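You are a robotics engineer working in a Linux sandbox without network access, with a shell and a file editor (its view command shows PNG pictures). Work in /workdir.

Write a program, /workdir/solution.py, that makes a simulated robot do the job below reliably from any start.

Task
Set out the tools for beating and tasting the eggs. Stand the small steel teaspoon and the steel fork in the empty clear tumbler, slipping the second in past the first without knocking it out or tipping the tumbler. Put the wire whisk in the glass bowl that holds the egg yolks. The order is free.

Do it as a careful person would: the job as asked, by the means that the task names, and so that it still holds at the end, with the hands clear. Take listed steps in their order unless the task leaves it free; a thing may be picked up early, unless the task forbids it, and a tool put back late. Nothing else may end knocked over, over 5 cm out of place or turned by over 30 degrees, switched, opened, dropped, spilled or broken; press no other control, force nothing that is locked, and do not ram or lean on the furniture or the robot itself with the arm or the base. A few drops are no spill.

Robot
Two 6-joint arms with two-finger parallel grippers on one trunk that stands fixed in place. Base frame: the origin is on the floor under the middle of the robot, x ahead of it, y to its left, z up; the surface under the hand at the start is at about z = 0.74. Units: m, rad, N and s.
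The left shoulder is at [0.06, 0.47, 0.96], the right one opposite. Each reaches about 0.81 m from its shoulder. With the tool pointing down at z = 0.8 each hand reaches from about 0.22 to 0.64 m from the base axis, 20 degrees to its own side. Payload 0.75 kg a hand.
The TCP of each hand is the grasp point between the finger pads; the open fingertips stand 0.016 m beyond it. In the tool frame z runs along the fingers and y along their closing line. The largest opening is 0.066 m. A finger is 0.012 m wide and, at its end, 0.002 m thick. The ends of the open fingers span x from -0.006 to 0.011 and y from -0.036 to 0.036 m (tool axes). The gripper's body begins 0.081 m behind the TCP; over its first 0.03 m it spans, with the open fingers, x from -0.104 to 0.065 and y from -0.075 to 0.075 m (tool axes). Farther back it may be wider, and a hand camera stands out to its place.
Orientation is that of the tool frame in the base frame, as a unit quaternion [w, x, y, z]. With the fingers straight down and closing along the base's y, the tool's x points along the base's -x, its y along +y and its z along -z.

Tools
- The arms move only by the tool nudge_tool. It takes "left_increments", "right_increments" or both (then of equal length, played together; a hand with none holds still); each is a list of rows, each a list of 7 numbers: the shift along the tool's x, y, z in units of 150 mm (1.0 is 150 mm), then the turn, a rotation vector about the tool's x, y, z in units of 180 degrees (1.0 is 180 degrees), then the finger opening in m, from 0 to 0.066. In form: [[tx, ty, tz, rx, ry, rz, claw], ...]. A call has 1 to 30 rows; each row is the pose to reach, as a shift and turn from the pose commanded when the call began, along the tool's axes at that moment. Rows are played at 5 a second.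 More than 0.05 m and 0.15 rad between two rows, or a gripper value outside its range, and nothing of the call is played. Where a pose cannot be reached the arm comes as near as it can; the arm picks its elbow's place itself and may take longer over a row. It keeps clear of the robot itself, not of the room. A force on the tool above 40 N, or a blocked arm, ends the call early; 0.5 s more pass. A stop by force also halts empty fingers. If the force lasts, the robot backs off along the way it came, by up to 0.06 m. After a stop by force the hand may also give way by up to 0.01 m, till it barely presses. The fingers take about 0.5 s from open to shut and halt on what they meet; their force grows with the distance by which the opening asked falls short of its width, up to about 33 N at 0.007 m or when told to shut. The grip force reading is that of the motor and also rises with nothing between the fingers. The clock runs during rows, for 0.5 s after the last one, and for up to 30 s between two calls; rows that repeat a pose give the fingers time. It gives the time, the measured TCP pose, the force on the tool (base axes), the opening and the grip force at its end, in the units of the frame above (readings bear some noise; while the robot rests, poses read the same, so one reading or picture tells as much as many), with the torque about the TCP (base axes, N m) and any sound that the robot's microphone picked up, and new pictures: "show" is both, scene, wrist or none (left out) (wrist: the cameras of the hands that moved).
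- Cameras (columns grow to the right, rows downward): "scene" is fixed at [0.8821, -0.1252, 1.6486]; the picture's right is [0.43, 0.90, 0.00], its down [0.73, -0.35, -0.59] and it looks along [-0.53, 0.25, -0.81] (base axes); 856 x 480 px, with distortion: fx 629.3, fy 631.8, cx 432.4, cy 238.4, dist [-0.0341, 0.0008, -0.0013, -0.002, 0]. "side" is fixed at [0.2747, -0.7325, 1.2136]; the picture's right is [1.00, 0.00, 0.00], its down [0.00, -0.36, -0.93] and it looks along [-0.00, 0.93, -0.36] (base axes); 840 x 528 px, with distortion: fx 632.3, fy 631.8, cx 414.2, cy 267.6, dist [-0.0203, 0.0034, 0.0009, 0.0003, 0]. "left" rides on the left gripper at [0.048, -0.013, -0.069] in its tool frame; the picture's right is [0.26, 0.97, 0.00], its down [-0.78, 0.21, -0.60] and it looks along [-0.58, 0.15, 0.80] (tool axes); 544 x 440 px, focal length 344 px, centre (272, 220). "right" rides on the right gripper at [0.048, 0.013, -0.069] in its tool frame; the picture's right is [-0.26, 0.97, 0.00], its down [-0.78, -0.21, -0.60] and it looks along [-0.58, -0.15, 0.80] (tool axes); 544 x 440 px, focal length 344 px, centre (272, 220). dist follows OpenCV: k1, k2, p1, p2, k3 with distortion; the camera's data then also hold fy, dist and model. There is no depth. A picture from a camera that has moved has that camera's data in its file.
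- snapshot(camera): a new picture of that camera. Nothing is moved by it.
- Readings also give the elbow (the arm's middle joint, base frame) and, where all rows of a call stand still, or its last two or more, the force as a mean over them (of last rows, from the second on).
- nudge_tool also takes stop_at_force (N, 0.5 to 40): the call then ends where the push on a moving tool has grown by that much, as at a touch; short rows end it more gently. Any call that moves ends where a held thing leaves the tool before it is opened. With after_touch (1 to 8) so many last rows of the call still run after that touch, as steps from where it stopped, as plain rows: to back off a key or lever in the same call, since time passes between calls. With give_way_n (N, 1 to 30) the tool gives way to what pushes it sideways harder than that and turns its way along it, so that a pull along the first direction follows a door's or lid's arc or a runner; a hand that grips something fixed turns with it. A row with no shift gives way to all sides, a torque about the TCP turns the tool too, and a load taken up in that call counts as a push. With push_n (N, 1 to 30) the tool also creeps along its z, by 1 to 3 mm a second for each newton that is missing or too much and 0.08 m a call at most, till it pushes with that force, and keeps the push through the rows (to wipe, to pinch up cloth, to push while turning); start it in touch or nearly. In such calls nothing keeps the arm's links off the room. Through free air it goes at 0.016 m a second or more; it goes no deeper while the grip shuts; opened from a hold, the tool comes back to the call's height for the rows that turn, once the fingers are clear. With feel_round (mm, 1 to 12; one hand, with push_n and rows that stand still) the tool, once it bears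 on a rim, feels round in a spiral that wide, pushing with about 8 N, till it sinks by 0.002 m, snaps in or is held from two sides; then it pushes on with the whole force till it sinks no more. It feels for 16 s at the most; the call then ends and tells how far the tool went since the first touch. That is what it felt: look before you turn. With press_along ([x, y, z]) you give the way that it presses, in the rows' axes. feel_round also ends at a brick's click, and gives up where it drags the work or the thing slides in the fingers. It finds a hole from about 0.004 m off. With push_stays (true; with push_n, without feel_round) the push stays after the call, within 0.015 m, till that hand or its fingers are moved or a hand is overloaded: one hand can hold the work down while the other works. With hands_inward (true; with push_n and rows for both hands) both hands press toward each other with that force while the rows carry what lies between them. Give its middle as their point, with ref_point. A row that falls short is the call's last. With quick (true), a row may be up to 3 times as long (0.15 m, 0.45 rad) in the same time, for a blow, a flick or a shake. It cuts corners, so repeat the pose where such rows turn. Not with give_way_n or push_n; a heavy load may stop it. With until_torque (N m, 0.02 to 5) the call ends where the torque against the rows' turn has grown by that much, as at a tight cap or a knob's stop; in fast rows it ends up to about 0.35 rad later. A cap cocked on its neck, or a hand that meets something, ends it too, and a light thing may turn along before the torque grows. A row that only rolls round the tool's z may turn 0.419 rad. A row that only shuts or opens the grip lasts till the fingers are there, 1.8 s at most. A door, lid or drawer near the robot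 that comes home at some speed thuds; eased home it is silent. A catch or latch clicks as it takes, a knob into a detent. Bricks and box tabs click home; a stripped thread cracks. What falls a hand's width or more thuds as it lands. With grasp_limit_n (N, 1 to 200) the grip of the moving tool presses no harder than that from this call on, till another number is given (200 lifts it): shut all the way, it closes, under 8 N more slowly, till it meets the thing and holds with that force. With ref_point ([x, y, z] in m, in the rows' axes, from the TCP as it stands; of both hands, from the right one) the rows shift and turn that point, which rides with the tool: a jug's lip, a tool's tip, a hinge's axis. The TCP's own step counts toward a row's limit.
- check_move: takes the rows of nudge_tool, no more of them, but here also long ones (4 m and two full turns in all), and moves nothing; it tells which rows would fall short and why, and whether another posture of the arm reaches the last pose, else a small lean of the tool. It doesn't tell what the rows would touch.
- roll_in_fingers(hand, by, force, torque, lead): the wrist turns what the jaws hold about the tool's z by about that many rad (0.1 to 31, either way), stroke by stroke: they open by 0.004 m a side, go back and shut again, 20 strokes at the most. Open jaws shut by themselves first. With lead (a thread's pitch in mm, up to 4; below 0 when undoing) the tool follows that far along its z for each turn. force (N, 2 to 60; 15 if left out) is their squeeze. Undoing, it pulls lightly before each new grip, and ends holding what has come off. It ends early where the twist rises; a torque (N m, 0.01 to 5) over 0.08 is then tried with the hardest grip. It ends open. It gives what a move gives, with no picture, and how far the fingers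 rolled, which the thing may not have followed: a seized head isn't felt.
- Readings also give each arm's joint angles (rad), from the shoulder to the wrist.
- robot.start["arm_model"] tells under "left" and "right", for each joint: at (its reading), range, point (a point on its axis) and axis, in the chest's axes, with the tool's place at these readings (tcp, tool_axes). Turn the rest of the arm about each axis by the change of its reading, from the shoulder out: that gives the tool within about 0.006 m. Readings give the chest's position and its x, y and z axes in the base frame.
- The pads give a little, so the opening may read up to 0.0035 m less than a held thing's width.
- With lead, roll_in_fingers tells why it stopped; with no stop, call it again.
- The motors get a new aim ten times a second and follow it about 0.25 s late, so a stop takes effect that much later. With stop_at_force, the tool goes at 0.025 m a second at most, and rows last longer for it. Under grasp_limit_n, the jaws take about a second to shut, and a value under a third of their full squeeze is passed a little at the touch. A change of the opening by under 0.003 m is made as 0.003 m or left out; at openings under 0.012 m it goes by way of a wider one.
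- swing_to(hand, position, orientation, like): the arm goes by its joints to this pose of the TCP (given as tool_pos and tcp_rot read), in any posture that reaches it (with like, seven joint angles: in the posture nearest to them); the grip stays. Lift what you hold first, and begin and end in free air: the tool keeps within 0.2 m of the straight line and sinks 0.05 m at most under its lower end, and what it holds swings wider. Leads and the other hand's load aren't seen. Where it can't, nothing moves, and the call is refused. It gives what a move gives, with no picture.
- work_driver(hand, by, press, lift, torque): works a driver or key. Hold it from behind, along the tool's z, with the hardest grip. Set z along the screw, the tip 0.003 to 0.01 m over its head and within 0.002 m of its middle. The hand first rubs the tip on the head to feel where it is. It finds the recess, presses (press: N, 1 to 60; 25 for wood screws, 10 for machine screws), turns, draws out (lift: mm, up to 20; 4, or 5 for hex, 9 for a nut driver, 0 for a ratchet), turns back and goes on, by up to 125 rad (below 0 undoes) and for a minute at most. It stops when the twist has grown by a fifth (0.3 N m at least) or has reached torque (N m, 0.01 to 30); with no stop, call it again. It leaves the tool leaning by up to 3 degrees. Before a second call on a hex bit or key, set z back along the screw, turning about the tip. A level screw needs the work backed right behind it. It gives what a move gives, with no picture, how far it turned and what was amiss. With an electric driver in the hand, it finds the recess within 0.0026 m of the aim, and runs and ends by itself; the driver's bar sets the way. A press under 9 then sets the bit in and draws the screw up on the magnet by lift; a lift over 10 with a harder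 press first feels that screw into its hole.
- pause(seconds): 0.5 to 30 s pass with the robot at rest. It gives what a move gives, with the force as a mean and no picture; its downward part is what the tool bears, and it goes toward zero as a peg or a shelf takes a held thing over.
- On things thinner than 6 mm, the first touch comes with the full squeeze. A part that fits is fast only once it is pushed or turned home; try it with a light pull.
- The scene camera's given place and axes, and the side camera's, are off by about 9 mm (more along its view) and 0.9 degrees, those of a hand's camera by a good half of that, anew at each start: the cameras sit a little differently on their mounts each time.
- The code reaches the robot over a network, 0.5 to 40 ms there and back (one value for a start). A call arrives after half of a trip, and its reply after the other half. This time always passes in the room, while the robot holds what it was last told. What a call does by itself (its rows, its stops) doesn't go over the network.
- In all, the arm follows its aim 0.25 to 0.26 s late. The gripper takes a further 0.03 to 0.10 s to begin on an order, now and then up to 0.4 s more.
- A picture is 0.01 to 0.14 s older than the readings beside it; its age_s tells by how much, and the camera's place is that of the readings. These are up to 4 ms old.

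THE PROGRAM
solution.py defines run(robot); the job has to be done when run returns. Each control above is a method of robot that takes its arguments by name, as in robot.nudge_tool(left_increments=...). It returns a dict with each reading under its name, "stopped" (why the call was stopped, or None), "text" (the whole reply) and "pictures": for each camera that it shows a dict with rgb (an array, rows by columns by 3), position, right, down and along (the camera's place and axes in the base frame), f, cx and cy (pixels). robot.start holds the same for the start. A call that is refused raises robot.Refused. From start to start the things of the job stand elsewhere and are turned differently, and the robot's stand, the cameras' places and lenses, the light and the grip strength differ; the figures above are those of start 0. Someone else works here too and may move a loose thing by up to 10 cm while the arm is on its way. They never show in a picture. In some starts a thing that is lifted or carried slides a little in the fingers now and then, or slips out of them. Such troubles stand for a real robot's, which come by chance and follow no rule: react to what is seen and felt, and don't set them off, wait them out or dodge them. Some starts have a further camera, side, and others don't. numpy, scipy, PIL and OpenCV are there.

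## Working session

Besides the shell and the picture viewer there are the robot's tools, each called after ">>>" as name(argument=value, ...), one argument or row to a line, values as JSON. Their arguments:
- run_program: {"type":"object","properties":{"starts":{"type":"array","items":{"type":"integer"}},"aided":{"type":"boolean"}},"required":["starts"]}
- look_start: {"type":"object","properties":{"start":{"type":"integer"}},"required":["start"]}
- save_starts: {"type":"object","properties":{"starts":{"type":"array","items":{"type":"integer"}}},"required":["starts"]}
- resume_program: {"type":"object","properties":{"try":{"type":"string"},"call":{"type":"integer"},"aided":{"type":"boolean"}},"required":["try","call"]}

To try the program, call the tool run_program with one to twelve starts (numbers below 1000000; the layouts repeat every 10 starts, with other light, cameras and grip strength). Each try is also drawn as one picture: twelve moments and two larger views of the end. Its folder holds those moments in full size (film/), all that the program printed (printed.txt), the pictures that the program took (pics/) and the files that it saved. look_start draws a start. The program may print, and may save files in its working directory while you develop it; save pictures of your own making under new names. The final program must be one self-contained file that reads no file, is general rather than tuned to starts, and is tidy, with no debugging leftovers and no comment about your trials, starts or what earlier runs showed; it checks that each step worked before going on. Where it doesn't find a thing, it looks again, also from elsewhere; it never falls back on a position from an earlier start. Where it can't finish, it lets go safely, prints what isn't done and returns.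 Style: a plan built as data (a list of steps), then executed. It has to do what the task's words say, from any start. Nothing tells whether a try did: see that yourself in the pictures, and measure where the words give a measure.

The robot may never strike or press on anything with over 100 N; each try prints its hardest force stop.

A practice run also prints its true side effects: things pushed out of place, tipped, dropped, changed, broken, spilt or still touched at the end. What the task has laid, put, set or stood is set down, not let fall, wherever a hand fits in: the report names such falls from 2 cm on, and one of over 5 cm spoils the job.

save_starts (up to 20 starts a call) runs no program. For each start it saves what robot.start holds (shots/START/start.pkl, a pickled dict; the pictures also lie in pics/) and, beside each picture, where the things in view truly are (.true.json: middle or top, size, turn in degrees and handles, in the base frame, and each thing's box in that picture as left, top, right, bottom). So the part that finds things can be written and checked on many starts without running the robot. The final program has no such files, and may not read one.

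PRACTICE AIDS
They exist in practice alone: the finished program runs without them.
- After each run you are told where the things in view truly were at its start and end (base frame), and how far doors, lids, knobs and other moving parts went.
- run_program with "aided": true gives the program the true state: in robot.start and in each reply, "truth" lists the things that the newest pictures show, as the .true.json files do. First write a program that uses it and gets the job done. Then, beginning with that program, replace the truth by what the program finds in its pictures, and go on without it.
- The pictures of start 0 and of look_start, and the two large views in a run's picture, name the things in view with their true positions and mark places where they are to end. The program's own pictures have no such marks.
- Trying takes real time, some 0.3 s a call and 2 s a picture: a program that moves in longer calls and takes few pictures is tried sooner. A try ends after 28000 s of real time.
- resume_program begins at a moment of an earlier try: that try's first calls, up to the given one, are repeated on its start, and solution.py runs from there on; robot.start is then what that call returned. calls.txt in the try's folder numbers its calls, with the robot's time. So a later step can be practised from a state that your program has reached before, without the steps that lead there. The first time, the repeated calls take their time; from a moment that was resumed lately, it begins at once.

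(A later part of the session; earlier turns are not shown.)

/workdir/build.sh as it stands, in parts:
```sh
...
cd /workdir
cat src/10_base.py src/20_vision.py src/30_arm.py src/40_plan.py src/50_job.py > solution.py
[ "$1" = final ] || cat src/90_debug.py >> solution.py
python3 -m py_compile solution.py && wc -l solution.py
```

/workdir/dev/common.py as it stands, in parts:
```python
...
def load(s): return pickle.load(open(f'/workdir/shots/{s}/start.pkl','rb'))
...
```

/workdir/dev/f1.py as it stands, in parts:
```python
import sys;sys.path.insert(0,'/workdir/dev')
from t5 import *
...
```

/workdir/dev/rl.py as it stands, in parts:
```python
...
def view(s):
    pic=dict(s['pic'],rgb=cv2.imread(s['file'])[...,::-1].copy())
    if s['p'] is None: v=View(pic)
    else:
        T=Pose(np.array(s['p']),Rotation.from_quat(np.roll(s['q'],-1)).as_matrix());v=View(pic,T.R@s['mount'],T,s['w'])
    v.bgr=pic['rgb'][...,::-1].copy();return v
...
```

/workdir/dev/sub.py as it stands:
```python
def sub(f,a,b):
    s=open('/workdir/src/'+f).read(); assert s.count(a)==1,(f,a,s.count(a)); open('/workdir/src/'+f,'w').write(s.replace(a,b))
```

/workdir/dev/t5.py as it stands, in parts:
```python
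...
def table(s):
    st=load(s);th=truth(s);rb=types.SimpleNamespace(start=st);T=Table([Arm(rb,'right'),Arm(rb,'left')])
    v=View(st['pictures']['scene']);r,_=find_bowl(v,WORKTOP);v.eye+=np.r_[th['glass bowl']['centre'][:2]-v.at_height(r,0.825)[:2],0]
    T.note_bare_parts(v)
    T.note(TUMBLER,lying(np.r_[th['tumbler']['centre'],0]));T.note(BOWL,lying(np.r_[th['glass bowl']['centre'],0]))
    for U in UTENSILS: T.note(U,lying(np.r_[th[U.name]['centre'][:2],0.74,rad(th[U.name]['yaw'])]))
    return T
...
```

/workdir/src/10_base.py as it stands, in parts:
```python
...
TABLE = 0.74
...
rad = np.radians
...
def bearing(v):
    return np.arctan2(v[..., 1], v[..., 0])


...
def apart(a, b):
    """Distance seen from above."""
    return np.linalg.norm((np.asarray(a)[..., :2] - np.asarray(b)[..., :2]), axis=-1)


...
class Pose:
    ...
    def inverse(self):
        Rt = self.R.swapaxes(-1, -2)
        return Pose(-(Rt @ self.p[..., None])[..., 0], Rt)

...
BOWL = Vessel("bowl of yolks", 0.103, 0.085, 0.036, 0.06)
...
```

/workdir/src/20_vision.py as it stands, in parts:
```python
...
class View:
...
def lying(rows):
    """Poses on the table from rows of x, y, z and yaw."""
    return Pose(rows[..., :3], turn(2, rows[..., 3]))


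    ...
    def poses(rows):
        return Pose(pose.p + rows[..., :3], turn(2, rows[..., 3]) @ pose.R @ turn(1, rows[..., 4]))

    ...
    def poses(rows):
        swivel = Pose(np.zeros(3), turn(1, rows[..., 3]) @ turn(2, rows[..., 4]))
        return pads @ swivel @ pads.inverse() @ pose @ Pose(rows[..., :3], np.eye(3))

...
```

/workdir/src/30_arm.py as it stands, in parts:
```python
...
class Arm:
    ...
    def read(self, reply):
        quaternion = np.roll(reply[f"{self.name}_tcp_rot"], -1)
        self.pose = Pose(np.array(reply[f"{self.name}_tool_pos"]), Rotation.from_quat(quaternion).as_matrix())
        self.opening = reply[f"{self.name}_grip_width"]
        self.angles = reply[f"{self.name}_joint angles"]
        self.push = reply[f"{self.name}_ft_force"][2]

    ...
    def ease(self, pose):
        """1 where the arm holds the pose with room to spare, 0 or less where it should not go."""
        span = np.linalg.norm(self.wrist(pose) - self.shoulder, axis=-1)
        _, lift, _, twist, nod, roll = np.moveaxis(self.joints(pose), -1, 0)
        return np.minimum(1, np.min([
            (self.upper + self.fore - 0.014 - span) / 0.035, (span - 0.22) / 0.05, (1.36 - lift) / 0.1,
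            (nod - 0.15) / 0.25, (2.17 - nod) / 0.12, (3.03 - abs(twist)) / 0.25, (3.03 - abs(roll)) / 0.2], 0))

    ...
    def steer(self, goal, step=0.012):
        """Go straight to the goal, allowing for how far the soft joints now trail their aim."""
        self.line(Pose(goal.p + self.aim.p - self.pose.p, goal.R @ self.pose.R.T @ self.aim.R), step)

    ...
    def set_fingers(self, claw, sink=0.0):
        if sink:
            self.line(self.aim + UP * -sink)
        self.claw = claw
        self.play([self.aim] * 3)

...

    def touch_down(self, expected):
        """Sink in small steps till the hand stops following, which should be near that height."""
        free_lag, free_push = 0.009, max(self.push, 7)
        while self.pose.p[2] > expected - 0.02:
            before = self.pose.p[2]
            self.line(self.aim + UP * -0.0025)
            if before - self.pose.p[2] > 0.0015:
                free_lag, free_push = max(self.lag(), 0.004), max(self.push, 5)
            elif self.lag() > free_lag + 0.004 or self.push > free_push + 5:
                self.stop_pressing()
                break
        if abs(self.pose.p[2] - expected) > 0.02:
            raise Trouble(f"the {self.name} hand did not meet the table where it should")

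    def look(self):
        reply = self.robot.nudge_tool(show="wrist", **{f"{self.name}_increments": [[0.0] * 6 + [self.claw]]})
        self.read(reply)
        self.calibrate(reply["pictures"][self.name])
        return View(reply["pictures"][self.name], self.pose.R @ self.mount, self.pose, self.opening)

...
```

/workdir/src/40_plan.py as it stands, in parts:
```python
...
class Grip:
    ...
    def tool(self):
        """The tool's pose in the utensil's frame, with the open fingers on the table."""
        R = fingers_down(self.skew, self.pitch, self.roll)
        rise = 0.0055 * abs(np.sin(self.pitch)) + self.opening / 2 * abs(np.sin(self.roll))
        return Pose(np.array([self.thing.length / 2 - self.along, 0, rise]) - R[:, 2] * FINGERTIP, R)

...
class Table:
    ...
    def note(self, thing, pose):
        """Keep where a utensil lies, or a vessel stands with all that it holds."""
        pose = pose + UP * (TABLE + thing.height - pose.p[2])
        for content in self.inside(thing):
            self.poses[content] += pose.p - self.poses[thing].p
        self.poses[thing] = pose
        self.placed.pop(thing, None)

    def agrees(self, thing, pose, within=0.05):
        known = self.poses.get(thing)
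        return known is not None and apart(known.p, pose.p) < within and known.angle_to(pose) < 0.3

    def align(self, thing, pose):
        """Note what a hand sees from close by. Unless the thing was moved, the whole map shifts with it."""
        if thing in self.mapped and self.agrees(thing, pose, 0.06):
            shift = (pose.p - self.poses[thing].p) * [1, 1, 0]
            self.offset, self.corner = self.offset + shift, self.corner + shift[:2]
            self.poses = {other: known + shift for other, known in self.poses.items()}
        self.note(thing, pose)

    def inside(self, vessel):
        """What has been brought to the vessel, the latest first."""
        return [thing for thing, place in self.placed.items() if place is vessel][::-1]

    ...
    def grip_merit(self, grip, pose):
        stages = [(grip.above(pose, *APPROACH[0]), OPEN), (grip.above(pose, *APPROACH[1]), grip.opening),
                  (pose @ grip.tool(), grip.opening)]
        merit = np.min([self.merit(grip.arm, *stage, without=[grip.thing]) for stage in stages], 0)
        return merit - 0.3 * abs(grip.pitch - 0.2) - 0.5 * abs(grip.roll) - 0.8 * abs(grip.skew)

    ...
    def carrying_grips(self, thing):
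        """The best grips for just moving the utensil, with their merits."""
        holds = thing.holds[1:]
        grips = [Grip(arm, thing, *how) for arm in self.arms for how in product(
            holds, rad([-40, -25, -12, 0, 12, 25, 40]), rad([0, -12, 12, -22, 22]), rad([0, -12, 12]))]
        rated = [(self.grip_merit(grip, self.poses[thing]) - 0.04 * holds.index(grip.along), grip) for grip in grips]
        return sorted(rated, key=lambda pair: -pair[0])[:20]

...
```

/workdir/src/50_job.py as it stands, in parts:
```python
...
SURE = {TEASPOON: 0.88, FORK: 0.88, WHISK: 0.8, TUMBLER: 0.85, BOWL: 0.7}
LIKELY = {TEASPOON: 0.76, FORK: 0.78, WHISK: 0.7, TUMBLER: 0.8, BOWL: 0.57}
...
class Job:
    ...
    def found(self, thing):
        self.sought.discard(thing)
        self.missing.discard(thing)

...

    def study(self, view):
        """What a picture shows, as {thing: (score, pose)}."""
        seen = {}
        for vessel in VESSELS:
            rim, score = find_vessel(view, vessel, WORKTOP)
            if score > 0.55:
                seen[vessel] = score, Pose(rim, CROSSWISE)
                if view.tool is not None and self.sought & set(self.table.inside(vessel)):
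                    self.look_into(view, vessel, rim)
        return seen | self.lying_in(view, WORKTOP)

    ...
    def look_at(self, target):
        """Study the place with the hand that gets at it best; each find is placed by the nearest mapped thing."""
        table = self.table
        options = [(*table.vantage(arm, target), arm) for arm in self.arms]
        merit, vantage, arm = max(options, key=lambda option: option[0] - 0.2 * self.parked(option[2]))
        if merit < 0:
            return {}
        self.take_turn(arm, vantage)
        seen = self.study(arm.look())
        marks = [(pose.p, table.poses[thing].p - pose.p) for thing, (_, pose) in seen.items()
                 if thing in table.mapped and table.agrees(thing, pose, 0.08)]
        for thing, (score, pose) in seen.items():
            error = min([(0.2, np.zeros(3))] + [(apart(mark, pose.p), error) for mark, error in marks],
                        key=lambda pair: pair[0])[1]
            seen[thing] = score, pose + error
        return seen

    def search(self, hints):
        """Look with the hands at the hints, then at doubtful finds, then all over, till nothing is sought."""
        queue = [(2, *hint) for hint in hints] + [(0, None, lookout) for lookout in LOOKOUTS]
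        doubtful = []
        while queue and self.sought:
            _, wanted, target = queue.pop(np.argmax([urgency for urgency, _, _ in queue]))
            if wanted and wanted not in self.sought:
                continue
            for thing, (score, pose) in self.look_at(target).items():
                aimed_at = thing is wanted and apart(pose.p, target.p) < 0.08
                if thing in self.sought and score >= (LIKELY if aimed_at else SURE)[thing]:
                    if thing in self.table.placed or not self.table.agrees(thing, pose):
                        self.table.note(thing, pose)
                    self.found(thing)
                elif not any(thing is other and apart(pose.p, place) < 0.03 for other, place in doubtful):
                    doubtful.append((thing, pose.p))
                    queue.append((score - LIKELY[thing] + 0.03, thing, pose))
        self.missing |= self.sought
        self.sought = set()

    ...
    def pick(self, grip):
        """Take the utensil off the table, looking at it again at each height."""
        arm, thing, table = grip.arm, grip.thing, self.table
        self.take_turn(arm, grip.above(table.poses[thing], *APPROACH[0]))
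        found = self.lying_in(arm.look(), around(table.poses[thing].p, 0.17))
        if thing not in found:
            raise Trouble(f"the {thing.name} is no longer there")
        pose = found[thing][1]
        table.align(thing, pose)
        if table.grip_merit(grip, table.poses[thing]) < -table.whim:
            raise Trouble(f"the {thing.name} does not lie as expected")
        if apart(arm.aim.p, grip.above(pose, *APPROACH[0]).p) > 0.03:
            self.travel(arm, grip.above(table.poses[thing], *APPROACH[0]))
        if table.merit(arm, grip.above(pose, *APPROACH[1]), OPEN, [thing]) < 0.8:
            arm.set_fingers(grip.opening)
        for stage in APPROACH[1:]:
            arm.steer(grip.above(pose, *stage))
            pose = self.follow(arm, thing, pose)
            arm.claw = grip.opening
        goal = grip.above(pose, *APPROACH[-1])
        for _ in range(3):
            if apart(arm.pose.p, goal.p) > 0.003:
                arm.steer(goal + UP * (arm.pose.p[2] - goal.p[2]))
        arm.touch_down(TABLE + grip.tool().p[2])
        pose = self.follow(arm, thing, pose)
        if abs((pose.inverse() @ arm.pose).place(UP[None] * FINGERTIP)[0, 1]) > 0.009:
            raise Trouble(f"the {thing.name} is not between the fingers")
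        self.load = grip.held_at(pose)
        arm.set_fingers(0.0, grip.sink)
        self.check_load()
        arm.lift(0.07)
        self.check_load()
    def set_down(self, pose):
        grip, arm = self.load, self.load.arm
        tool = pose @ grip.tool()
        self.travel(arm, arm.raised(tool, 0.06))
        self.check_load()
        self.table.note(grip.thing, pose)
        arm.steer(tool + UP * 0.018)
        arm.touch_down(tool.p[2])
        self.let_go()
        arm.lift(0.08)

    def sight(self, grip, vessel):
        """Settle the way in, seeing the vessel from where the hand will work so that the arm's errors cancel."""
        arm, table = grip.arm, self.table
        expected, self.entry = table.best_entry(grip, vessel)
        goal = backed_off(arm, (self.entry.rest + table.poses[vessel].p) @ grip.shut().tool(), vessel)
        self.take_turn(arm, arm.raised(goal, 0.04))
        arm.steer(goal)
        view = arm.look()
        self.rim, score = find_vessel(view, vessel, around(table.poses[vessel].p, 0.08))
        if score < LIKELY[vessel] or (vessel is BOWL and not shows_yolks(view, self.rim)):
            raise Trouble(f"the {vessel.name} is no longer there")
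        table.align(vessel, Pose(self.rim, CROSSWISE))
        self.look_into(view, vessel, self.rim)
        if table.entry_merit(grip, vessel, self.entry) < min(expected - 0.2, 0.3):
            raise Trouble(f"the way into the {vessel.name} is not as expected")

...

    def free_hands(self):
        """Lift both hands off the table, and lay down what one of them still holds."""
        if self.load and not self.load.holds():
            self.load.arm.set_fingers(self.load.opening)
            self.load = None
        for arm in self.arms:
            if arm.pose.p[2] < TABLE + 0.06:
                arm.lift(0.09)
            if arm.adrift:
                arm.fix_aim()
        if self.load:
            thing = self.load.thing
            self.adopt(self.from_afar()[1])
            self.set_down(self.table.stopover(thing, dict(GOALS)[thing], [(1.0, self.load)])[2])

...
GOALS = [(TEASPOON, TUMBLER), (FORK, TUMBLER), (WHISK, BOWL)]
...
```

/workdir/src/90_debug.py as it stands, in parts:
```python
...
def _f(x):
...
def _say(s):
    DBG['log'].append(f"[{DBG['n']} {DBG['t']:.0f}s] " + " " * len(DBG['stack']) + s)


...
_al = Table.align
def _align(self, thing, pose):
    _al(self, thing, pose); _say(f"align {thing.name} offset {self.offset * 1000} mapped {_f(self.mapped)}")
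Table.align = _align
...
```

View /workdir/pics/m1.png

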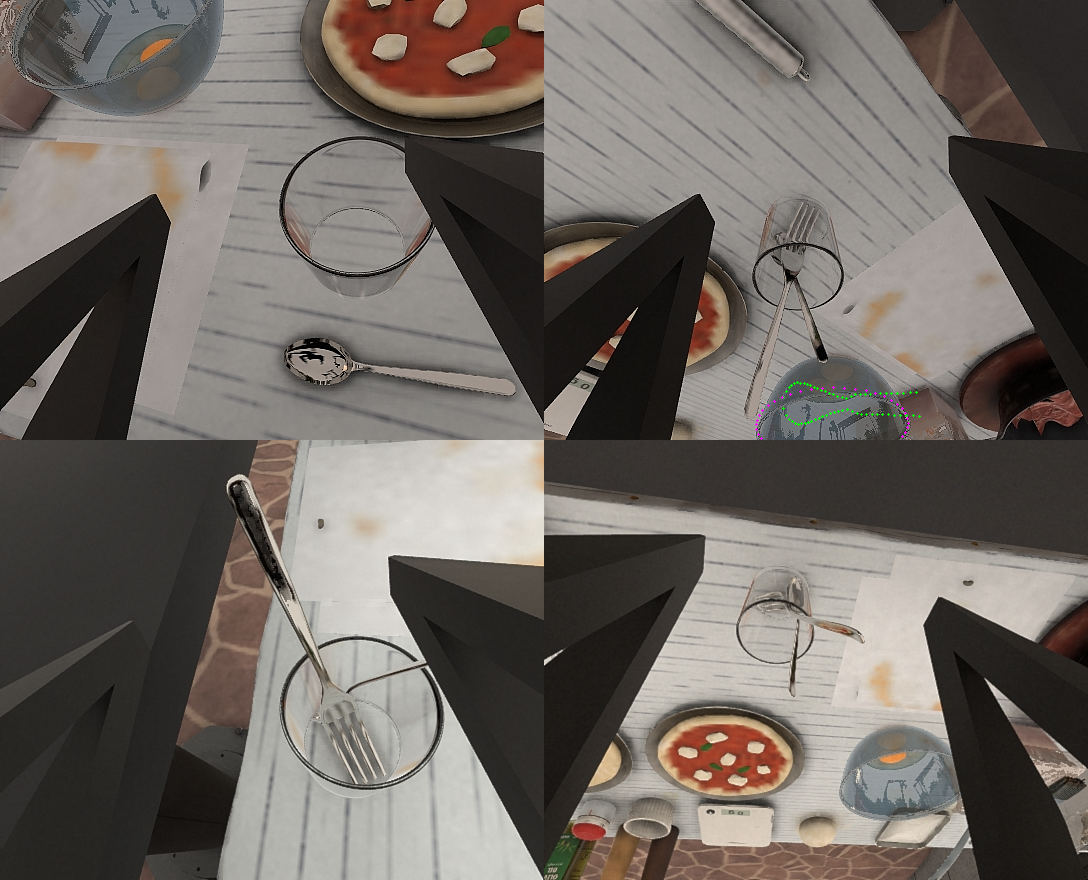

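```bash
cd /workdir; export OMP_NUM_THREADS=1; python3 - <<'E'
import sys; sys.path.insert(0,'/workdir/dev')
from sub import sub
sub('30_arm.py','self.fore - 0.014 - span','self.fore - 0.019 - span')
sub('30_arm.py','''        if abs(self.pose.p[2] - expected) > 0.02:''','''        if not -0.02 < self.pose.p[2] - expected < leeway:''')
sub('30_arm.py','def touch_down(self, expected):','def touch_down(self, expected, leeway):')
sub('50_job.py','arm.touch_down(TABLE + grip.tool().p[2])','arm.touch_down(TABLE + grip.tool().p[2], 0.016)')
sub('50_job.py','arm.touch_down(tool.p[2])','arm.touch_down(tool.p[2], 0.035)')
sub('40_plan.py','rad([-40, -25, -12, 0, 12, 25, 40])','rad([-25, -12, 0, 12, 25, 40])')
sub('40_plan.py','''        """Note what a hand sees from close by. Unless the thing was moved, the whole map shifts with it."""
        if thing in self.mapped and self.agrees(thing, pose, 0.06):
''','''        """Note what a hand sees from close by; true if the map holds, which then shifts along as a whole."""
        holds = thing in self.mapped and self.agrees(thing, pose, 0.06)
        if holds:
''')
sub('40_plan.py','''known + shift for other, known in self.poses.items()}
        self.note(thing, pose)
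''','''known + shift for other, known in self.poses.items()}
        self.note(thing, pose)
        return holds
''')
sub('90_debug.py','''    _al(self, thing, pose); _say(f"align {thing.name} offset {self.offset * 1000} mapped {_f(self.mapped)}")''','''    r = _al(self, thing, pose); _say(f"align {thing.name} {r} offset {(self.offset * 1000).round()}"); return r''')
sub('50_job.py','''        table.align(thing, pose)
        if table.grip_merit(grip, table.poses[thing]) < -table.whim:''','''        if not table.align(thing, pose) and table.grip_merit(grip, table.poses[thing]) < -table.whim:''')
sub('50_job.py','''        self.table.note(grip.thing, pose)
        arm.steer(tool''','''        self.table.note(grip.thing, pose)
        self.table.mapped.add(grip.thing)
        arm.steer(tool''')
sub('50_job.py','if score < LIKELY[vessel] or (vessel is BOWL','if score < 0.6 or (vessel is BOWL')
sub('50_job.py','''    def study(self, view):
        """What a picture shows, as {thing: (score, pose)}."""''','''    def study(self, view, target=None):
        """What a picture shows, as {thing: (score, pose)}; a vessel's contents count only where it is the target."""''')
sub('50_job.py','''                if view.tool is not None and self.sought & set(self.table.inside(vessel)):''','''                if target and apart(target.p, rim) < 0.15:''')
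sub('50_job.py','seen = self.study(arm.look())','seen = self.study(arm.look(), target)')
s=open('src/50_job.py').read()
a=s.index('        doubtful = []');b=s.index('        self.missing |= self.sought')
s=s[:a]+'''        tried = []
        while queue and self.sought and len(tried) < 20:
            _, wanted, target = queue.pop(np.argmax([urgency for urgency, _, _ in queue]))
            if wanted and (wanted not in self.sought or any(
                    thing is wanted and apart(place, target.p) < 0.03 for thing, place in tried)):
                continue
            tried.append((wanted, target.p))
            for thing, (score, pose) in self.look_at(target).items():
                aimed_at = thing is wanted and apart(pose.p, target.p) < 0.08
                if score < (LIKELY if aimed_at else SURE)[thing]:
                    queue.append((score - LIKELY[thing] + 0.03, thing, pose))
                elif thing in self.sought:
                    if thing in self.table.placed or not self.table.agrees(thing, pose):
                        self.table.note(thing, pose)
                    self.found(thing)
'''+s[b:]
open('src/50_job.py','w').write(s)
sub('50_job.py','''    def free_hands(self):
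        """Lift both hands off the table, and lay down what one of them still holds."""
        if self.load and not self.load.holds():
            self.load.arm.set_fingers(self.load.opening)
            self.load = None
''','''    def note_loss(self):
        """What has slipped out of the hand lies about there, unless it was over its vessel."""
        grip, self.load = self.load, None
        pose = grip.arm.pose @ grip.tool().inverse()
        if apart(pose.p, self.table.poses[dict(GOALS)[grip.thing]].p) > 0.12:
            self.table.note(grip.thing, lying(np.r_[pose.p, bearing(pose.R[:, 0])]))
        grip.arm.set_fingers(grip.opening)

    def free_hands(self):
        """Lift both hands off the table, and lay down what one of them still holds."""
        if self.load and not self.load.holds():
            self.note_loss()
''')
E
./build.sh; for r in 4 7 8 9 1; do echo "== $r"; awk '/lower\(bowl/{f=1} f' runs/019_start$r/trace.txt | grep -E "TRUE (whisk|glass)|release|find_lean|steer" | sed -e 's/ \+/ /g' | cut -c1-135 | tail -9; done
```

```text
1533 solution.py
== 4
[230 323s] TRUE whisk [0.54, 0.27, 0.848] yaw -2.0 tilt 19
[230 323s] left.steer p=[0.433 0.274 0.876] lag=[-2. 1. 7.] w=0.0196 F=[-0.4, -1.4, 7.4] err [-1.033 0.5 -0.222] 0.1deg
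[231 324s] TRUE whisk [0.542, 0.269, 0.843] yaw -3.0 tilt 16
[231 324s] TRUE glass bowl [0.587, 0.272, 0.783] yaw -2.0 tilt 1
[231 324s] left.steer p=[0.433 0.274 0.866] lag=[-2. 1. 8.] w=0.0196 F=[-1.5, -1.6, 7.3] err [-0.433 0.4 0.278] 0.2deg
[231 324s] release(bowl of yolks)
[232 326s] TRUE whisk [0.535, 0.273, 0.826] yaw -2.0 tilt 24
[233 329s] left.steer p=[0.428 0.275 0.988] lag=[ -1. 2. -10.] w=0.0447 F=[-0.5, 0.7, -8.5] err [ 0.884 1.214 -18.05 ] 2.3deg
[235 331s] find_leaning(whisk, bowl of yolks, [0.581 0.275 0.827], 0.000) -> (0.758, <[0.528 0.296 0.814] yaw7 sl-23>) [0.3s]
== 7
[233 368s] left.steer p=[0.452 0.217 0.884] lag=[-3. 2. 5.] w=0.0195 F=[1.8, -1.4, 5.2] err [-0.179 0.302 0.716] 0.3deg
[234 369s] TRUE whisk [0.521, 0.244, 0.835] yaw 18.0 tilt 141
[234 369s] left.steer p=[0.453 0.217 0.87 ] lag=[-3. 1. 6.] w=0.0195 F=[0.1, -2.3, 5.4] err [ 0.321 -0.498 0.966] 0.3deg
[235 370s] TRUE whisk [0.52, 0.244, 0.823] yaw 18.0 tilt 141
[235 370s] left.steer p=[0.452 0.217 0.858] lag=[-3. 1. 5.] w=0.0195 F=[1.8, -1.6, 5.1] err [-0.279 -0.298 -0.934] 0.2deg
[235 370s] release(bowl of yolks)
[236 372s] TRUE whisk [0.53, 0.254, 0.815] yaw 18.0 tilt 128
[237 374s] left.steer p=[0.45 0.217 0.976] lag=[ -0. 2. -17.] w=0.0454 F=[2.8, 0.4, -8.0] err [ 3.168 0.962 -22.141] 2.2deg
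[239 377s] find_leaning(whisk, bowl of yolks, [0.577 0.263 0.825], 0.349) -> (0.711, <[0.534 0.263 0.828] yaw24 sl-19>) [0.3s]
== 8
[215 332s] TRUE whisk [0.588, 0.263, 0.84] yaw 1.0 tilt 26
[215 332s] left.steer p=[0.498 0.257 0.874] lag=[-2. 1. 7.] w=0.0196 F=[0.3, -0.7, 8.2] err [-1.919 0.307 0.708] 0.3deg
[216 333s] TRUE whisk [0.59, 0.262, 0.833] yaw 1.0 tilt 23
[216 333s] TRUE glass bowl [0.64, 0.272, 0.783] yaw -3.0 tilt 0
[216 333s] left.steer p=[0.498 0.256 0.862] lag=[-3. -0. 6.] w=0.0196 F=[-4.2, 0.6, 6.3] err [-1.319 -0.893 -1.492] 0.5deg
[216 333s] release(bowl of yolks)
[217 334s] TRUE whisk [0.588, 0.264, 0.827] yaw 2.0 tilt 23
[218 337s] left.steer p=[0.496 0.257 0.98 ] lag=[ -1. 2. -16.] w=0.0456 F=[-2.3, 2.1, -9.9] err [ 0.673 2.292 -21.792] 2.5deg
[220 339s] find_leaning(whisk, bowl of yolks, [0.639 0.258 0.828], 0.000) -> (0.832, <[0.585 0.27 0.821] yaw6 sl-24>) [0.3s]
== 9
[237 336s] TRUE whisk [0.536, 0.263, 0.841] yaw -2.0 tilt 19
[237 336s] left.steer p=[0.445 0.266 0.864] lag=[-3. 1. 7.] w=0.0195 F=[0.5, -1.0, 5.8] err [-2.449 -0.719 0.607] 0.5deg
[238 336s] TRUE whisk [0.538, 0.263, 0.835] yaw -2.0 tilt 16
[238 336s] TRUE glass bowl [0.588, 0.271, 0.783] yaw -1.0 tilt 0
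[238 336s] left.steer p=[0.447 0.265 0.854] lag=[-4. -1. 7.] w=0.0195 F=[-1.1, -2.9, 6.4] err [-0.849 -1.119 -0.093] 0.4deg
[238 336s] release(bowl of yolks)
[239 338s] TRUE whisk [0.537, 0.267, 0.827] yaw 1.0 tilt 23
[240 341s] left.steer p=[0.452 0.266 0.973] lag=[ -2. 0. -13.] w=0.0454 F=[-2.3, 0.9, -8.0] err [ 0.442 0.167 -20.158] 2.2deg
[242 343s] find_leaning(whisk, bowl of yolks, [0.58 0.266 0.822], 0.000) -> (0.816, <[0.531 0.28 0.806] yaw6 sl-23>) [0.3s]
== 1
[177 279s] TRUE glass bowl [0.586, 0.222, 0.786] yaw 0.0 tilt 4
[177 279s] left.steer p=[0.454 0.194 0.88 ] lag=[-6. -3. 4.] w=0.0196 F=[-0.2, -4.0, 7.1] err [-2.062 -2.361 0.127] 0.4deg
[178 280s] TRUE whisk [0.546, 0.212, 0.843] yaw 9.0 tilt 21
[178 280s] left.steer p=[0.454 0.194 0.871] lag=[-7. -5. 5.] w=0.0196 F=[-3.0, -3.4, 9.7] err [-1.662 -2.061 0.727] 0.5deg
[178 280s] release(bowl of yolks)
[179 283s] TRUE whisk [0.535, 0.206, 0.829] yaw 10.0 tilt 20
[179 283s] TRUE glass bowl [0.584, 0.222, 0.783] yaw -1.0 tilt 0
[180 286s] left.steer p=[0.456 0.199 0.985] lag=[ -0. 1. -20.] w=0.0444 F=[-0.7, 2.1, -9.4] err [ 10.389 8.919 -24.992] 2.4deg
[182 288s] find_leaning(whisk, bowl of yolks, [0.586 0.22 0.836], 0.175) -> (0.702, <[0.54 0.207 0.845] yaw11 sl-20>) [0.3s]
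```

```bash
cd /workdir; ls; wc -l src/*; cat build.sh
```

```text
__pycache__
build.sh
data
dev
pics
runs
shots
show_truth.py
solution.py
src
start0
  139 src/10_base.py
  432 src/20_vision.py
  168 src/30_arm.py
  299 src/40_plan.py
  370 src/50_job.py
  125 src/90_debug.py
 1533 total
#!/bin/sh
cd /workdir
cat src/10_base.py src/20_vision.py src/30_arm.py src/40_plan.py src/50_job.py > solution.py
[ "$1" = final ] || cat src/90_debug.py >> solution.py
python3 -m py_compile solution.py && wc -l solution.py
```

```bash
cd /workdir; cat src/10_base* src/30_arm*
```

```text
"""Stand the teaspoon and the fork in the tumbler, and put the whisk in the bowl of yolks."""
from collections import Counter
from contextlib import suppress
from dataclasses import dataclass, replace
from itertools import combinations, product, takewhile

import cv2
import numpy as np
from scipy.spatial.transform import Rotation

# ---------------------------------------------------------------- geometry

TABLE = 0.74
UP = np.array([0.0, 0.0, 1.0])
rad = np.radians


def unit(v):
    return v / np.maximum(np.linalg.norm(v, axis=-1, keepdims=True), 1e-9)


def heading(angle):
    return np.stack([np.cos(angle), np.sin(angle), np.zeros_like(angle)], -1)


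def bearing(v):
    return np.arctan2(v[..., 1], v[..., 0])


def wrap(angle):
    return (angle + np.pi) % (2 * np.pi) - np.pi


def apart(a, b):
    """Distance seen from above."""
    return np.linalg.norm((np.asarray(a)[..., :2] - np.asarray(b)[..., :2]), axis=-1)


def turn(axis, angle):
    """Rotation matrices about x (0), y (1) or z (2)."""
    i, j = (axis + 1) % 3, (axis + 2) % 3
    R = np.zeros(np.shape(angle) + (3, 3))
    R[..., axis, axis] = 1
    R[..., i, i] = R[..., j, j] = np.cos(angle)
    R[..., j, i] = np.sin(angle)
    R[..., i, j] = -R[..., j, i]
    return R


@dataclass
class Pose:
    """A place and its axes; both may be stacks of them."""
    p: np.ndarray
    R: np.ndarray

    def __matmul__(self, other):
        return Pose(self.p + (self.R @ other.p[..., None])[..., 0], self.R @ other.R)

    def __add__(self, shift):
        return Pose(self.p + shift, self.R)

    def inverse(self):
        Rt = self.R.swapaxes(-1, -2)
        return Pose(-(Rt @ self.p[..., None])[..., 0], Rt)

    def place(self, points):
        return self.p[..., None, :] + points @ self.R.swapaxes(-1, -2)

    def angle_to(self, other):
        return np.arccos(np.clip(((self.R * other.R).sum((-1, -2)) - 1) / 2, -1, 1))


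def stack(poses):
    return Pose(np.array([pose.p for pose in poses]), np.array([pose.R for pose in poses]))


# ---------------------------------------------------------------- the things of the job

SECTIONS = 32


class Utensil:
    """A steel tool. Its frame lies on the table under its middle, with x toward its head.

    The outline gives, in mm: distance from the tip, height, half width, half thickness.
    Counted from the tip, it is made of wires up to `wires` and stands on `foot` in a vessel.
    Of `holds`, the first is the place to hold it by for putting it into a vessel; the others
    are for just moving it, the best first. `gauge` is the width of its handle.
    """
    height = 0.0

    def __init__(self, name, wires, foot, gauge, holds, outline):
        self.name, self.wires, self.foot, self.gauge, self.holds = name, wires, foot, gauge, holds
        self.outline = np.array(outline) / 1000
        self.length = self.outline[-1, 0]
        along = np.linspace(0.002, self.length - 0.002, SECTIONS)
        self.along = np.r_[along, -0.003, -0.008, self.length + 0.003, self.length + 0.008]
        inside = np.clip(self.along, 0.002, self.length - 0.002)
        self.spine = self.point(self.along)
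        self.wide, self.thick = (np.interp(inside, *self.outline.T[[0, k]]) for k in (2, 3))
        self.wiry = self.along < wires

    def point(self, along):
        height = np.interp(along, *self.outline.T[:2])
        return np.stack([self.length / 2 - along, np.zeros_like(height), height], -1)


TEASPOON = Utensil("teaspoon", wires=-1, foot=0.002, gauge=0.008,
                   holds=(0.113, 0.068, 0.085, 0.056, 0.113, 0.128), outline=[
    (0, 9, 2, 1), (4, 9, 8, 2), (11, 8, 12.5, 4), (22, 7, 14.5, 6), (33, 9, 12.5, 5),
    (40, 11, 8, 3), (46, 13, 2.5, 1), (55, 12.5, 2, 1), (100, 5, 4, 1), (115, 2.7, 4.5, 1),
    (135, 1.5, 4.3, 1), (140, 1.5, 2, 1)])
FORK = Utensil("fork", wires=0.046, foot=0.002, gauge=0.009,
               holds=(0.159, 0.105, 0.125, 0.092, 0.159, 0.182), outline=[
    (0, 21, 11, 1), (20, 7, 12, 1), (38, 1.5, 12.5, 1), (48, 2, 12.5, 1), (60, 5, 11, 1),
    (70, 9, 7, 1), (83, 12.5, 3, 1.3), (95, 12, 3, 1.3), (125, 7.5, 4.3, 1.3),
    (150, 4.5, 5.2, 1.3), (180, 2, 5.7, 1.3), (195, 2, 4, 1.3)])
WHISK = Utensil("whisk", wires=0.169, foot=0.04, gauge=0.02, holds=(0.24, 0.2, 0.225), outline=[
    (0, 29, 5, 5), (5, 29, 12, 12), (15, 28, 21, 21), (40, 26.5, 28, 28), (70, 24.5, 25, 25),
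    (100, 22.5, 18, 18), (130, 20.5, 11, 11), (168, 17.5, 5, 5), (171, 17, 10.5, 10.5),
    (278, 10.5, 10.5, 10.5)])


@dataclass(frozen=True)
class Vessel:
    """A round vessel; its place is the middle of its rim.

    A utensil's foot rests `floor` over the table in it, and at most `play` from the middle.
    """
    name: str
    radius: float
    height: float
    floor: float
    play: float


TUMBLER = Vessel("tumbler", 0.040, 0.092, 0.010, 0.028)
BOWL = Vessel("bowl of yolks", 0.103, 0.085, 0.036, 0.06)
UTENSILS, VESSELS = (TEASPOON, FORK, WHISK), (TUMBLER, BOWL)

# ---------------------------------------------------------------- one arm

OPEN = 0.066
FINGERTIP = 0.016
CAMERA = np.array([0.048, 0.0, -0.069])
# The hand rests so far under what it is told, and on its way it may trail so much lower yet.
SAG, TRAIL = 0.009, 0.025
# The hand as balls in the tool frame: x, y, z, radius. A finger's y counts from its pad.
FINGER_BALLS = np.array([[0, 2, 11, 5], [0, 5, -3, 9], [0, 9, -20, 14], [14, 13, -45, 16],
                         [-14, 13, -45, 16], [0, 12, -65, 20]]) / 1000
BODY_BALLS = np.array([[0, y, -94, 22] for y in (-57, -20, 20, 57)] + [
    [48, 0, -80, 20], [-78, 0, -115, 34], [-40, 0, -125, 25], [0, 0, -130, 38], [0, 0, -170, 40]]) / 1000


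class Trouble(Exception):
    """A step did not work; the message tells how."""


def fingers_down(yaw, pitch=0.0, roll=0.0):
    """Tool axes with the camera looking toward yaw and the fingers pitched toward it."""
    return turn(2, yaw) @ turn(0, roll) @ turn(1, np.pi - np.asarray(pitch))


class Arm:
    def __init__(self, robot, name):
        self.robot, self.name = robot, name
        model = robot.start["arm_model"][name]
        _, shoulder, _, elbow, _, wrist, _ = np.array(model["point"])
        self.shoulder = shoulder + robot.start["chest position"]
        self.side = np.sign(self.shoulder[1])
        self.upper, self.fore, self.hand = np.linalg.norm(
            [elbow - shoulder, wrist - elbow, model["tcp"] - wrist], axis=1)
        self.read(robot.start)
        self.aim, self.claw, self.adrift = self.pose, OPEN, True
        self.mount, self.contrast = np.zeros(3), 0.6
        self.calibrate(robot.start["pictures"][name])

    def read(self, reply):
        quaternion = np.roll(reply[f"{self.name}_tcp_rot"], -1)
        self.pose = Pose(np.array(reply[f"{self.name}_tool_pos"]), Rotation.from_quat(quaternion).as_matrix())
        self.opening = reply[f"{self.name}_grip_width"]
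        self.angles = reply[f"{self.name}_joint angles"]
        self.push = reply[f"{self.name}_ft_force"][2]

    def wrist(self, pose):
        return pose.p - pose.R[..., 2] * self.hand

    def joints(self, pose):
        """Swing, lift, bend, twist, nod and roll that give the tool this pose."""
        reach = self.wrist(pose) - self.shoulder
        cosine = ((reach ** 2).sum(-1) - self.upper ** 2 - self.fore ** 2) / (2 * self.upper * self.fore)
        swing, bend = bearing(reach), np.arccos(np.clip(cosine, -1, 1))
        lift = (np.arctan2(apart(reach, 0 * UP), reach[..., 2])
                - np.arctan2(self.fore * np.sin(bend), self.upper + self.fore * np.cos(bend)))
        M = (turn(2, swing) @ turn(1, lift + bend)).swapaxes(-1, -2) @ pose.R
        return np.stack([swing, lift, bend, bearing(M[..., 2]), np.arccos(np.clip(M[..., 2, 2], -1, 1)),
                         np.arctan2(M[..., 2, 1], -M[..., 2, 0])], -1)

    def elbow(self, joints):
        return self.shoulder + (turn(2, joints[..., 0]) @ turn(1, joints[..., 1]))[..., 2] * self.upper

    def pose_of(self, joints):
        swing, lift, bend, twist, nod, roll = np.moveaxis(joints, -1, 0)
        forearm = turn(2, swing) @ turn(1, lift + bend)
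        R = forearm @ turn(2, twist) @ turn(1, nod) @ turn(2, roll)
        return Pose(self.elbow(joints) + forearm[..., 2] * self.fore + R[..., 2] * self.hand, R)

    def ease(self, pose):
        """1 where the arm holds the pose with room to spare, 0 or less where it should not go."""
        span = np.linalg.norm(self.wrist(pose) - self.shoulder, axis=-1)
        _, lift, _, twist, nod, roll = np.moveaxis(self.joints(pose), -1, 0)
        return np.minimum(1, np.min([
            (self.upper + self.fore - 0.019 - span) / 0.035, (span - 0.22) / 0.05, (1.36 - lift) / 0.1,
            (nod - 0.15) / 0.25, (2.17 - nod) / 0.12, (3.03 - abs(twist)) / 0.25, (3.03 - abs(roll)) / 0.2], 0))

    def raised(self, pose, rise):
        """The pose so much higher, drawn in toward the shoulder where the arm would stretch more."""
        reach = self.wrist(pose) - self.shoulder
        span = np.maximum(np.linalg.norm(reach, axis=-1), 0.555)
        level = apart(reach, 0 * UP)
        most = np.sqrt(np.maximum(span ** 2 - (reach[..., 2] + rise) ** 2, 0.01))
        return pose + (UP * rise - heading(bearing(reach)) * np.maximum(level - most, 0)[..., None])

    def balls(self, pose, opening):
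        """Centres and radii of balls that cover fingers, hand and forearm."""
        finger = FINGER_BALLS + [0, opening / 2, 0, 0]
        hand = np.concatenate([finger, finger * [1, -1, 1, 1], BODY_BALLS])
        wrist, elbow = self.wrist(pose), self.elbow(self.joints(pose))
        forearm = np.stack([wrist + (elbow - wrist) * part for part in (0, 0.25, 0.5, 0.75)], -2)
        return np.concatenate([pose.place(hand[:, :3]), forearm], -2), np.r_[hand[:, 3], [0.045] * 4]

    def play(self, poses):
        """Run through poses that lie one row apart."""
        while poses:
            back = self.aim.inverse()
            part = list(takewhile(lambda pose: pose.angle_to(self.aim) < 2.8, poses[:30]))
            rows = [np.r_[step.p / 0.15, Rotation.from_matrix(step.R).as_rotvec() / np.pi, self.claw].tolist()
                    for step in (back @ pose for pose in part)]
            reply = self.robot.nudge_tool(**{f"{self.name}_increments": rows})
            self.read(reply)
            if reply["stopped"] or "out of reach" in reply["text"]:
                self.aim, self.adrift = self.pose, True
                raise Trouble(f"the {self.name} arm was stopped: {reply['stopped'] or 'out of reach'}")
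            self.aim, poses = part[-1], poses[len(part):]

    def fix_aim(self):
        """Give the arm its pose outright, since a call that ends early leaves its aim unknown."""
        with suppress(self.robot.Refused):
            here = self.pose
            self.read(self.robot.swing_to(
                hand=self.name, position=(here.p + UP * SAG).tolist(), like=self.angles,
                orientation=np.roll(Rotation.from_matrix(here.R).as_quat(), 1).tolist()))
            self.aim, self.adrift = here, False

    def line(self, goal, step=0.025):
        start = self.aim
        twist = Rotation.from_matrix(start.R.T @ goal.R).as_rotvec()
        rows = 1 + int(max(np.linalg.norm(goal.p - start.p) / step, np.linalg.norm(twist) / 0.12))
        self.play([Pose(start.p + (goal.p - start.p) * t, start.R @ Rotation.from_rotvec(twist * t).as_matrix())
                   for t in np.arange(1, rows + 1) / rows])

    def steer(self, goal, step=0.012):
        """Go straight to the goal, allowing for how far the soft joints now trail their aim."""
        self.line(Pose(goal.p + self.aim.p - self.pose.p, goal.R @ self.pose.R.T @ self.aim.R), step)

    def lift(self, rise):
        self.line(self.raised(self.aim, rise), 0.015)

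    def set_fingers(self, claw, sink=0.0):
        if sink:
            self.line(self.aim + UP * -sink)
        self.claw = claw
        self.play([self.aim] * 3)

    def lag(self):
        """How far the hand stands over its aim; it grows when something holds the hand up."""
        return self.pose.p[2] - self.aim.p[2]

    def stop_pressing(self):
        self.line(self.aim + UP * (self.lag() - 0.004))

    def touch_down(self, expected, leeway):
        """Sink in small steps till the hand stops following, which should be near that height."""
        free_lag, free_push = 0.009, max(self.push, 7)
        while self.pose.p[2] > expected - 0.02:
            before = self.pose.p[2]
            self.line(self.aim + UP * -0.0025)
            if before - self.pose.p[2] > 0.0015:
                free_lag, free_push = max(self.lag(), 0.004), max(self.push, 5)
            elif self.lag() > free_lag + 0.004 or self.push > free_push + 5:
                self.stop_pressing()
                break
        if not -0.02 < self.pose.p[2] - expected < leeway:
            raise Trouble(f"the {self.name} hand did not meet the table where it should")

    def look(self):
        reply = self.robot.nudge_tool(show="wrist", **{f"{self.name}_increments": [[0.0] * 6 + [self.claw]]})
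        self.read(reply)
        self.calibrate(reply["pictures"][self.name])
        return View(reply["pictures"][self.name], self.pose.R @ self.mount, self.pose, self.opening)

    def calibrate(self, picture):
        """Keep the camera's place as told by the clearest picture of the open fingers so far."""
        if self.contrast < 0.9 and self.opening > OPEN - 0.005:
            shift, contrast = View(picture, tool=self.pose, opening=self.opening).mount_error()
            if contrast > self.contrast:
                self.mount, self.contrast = shift, contrast
```

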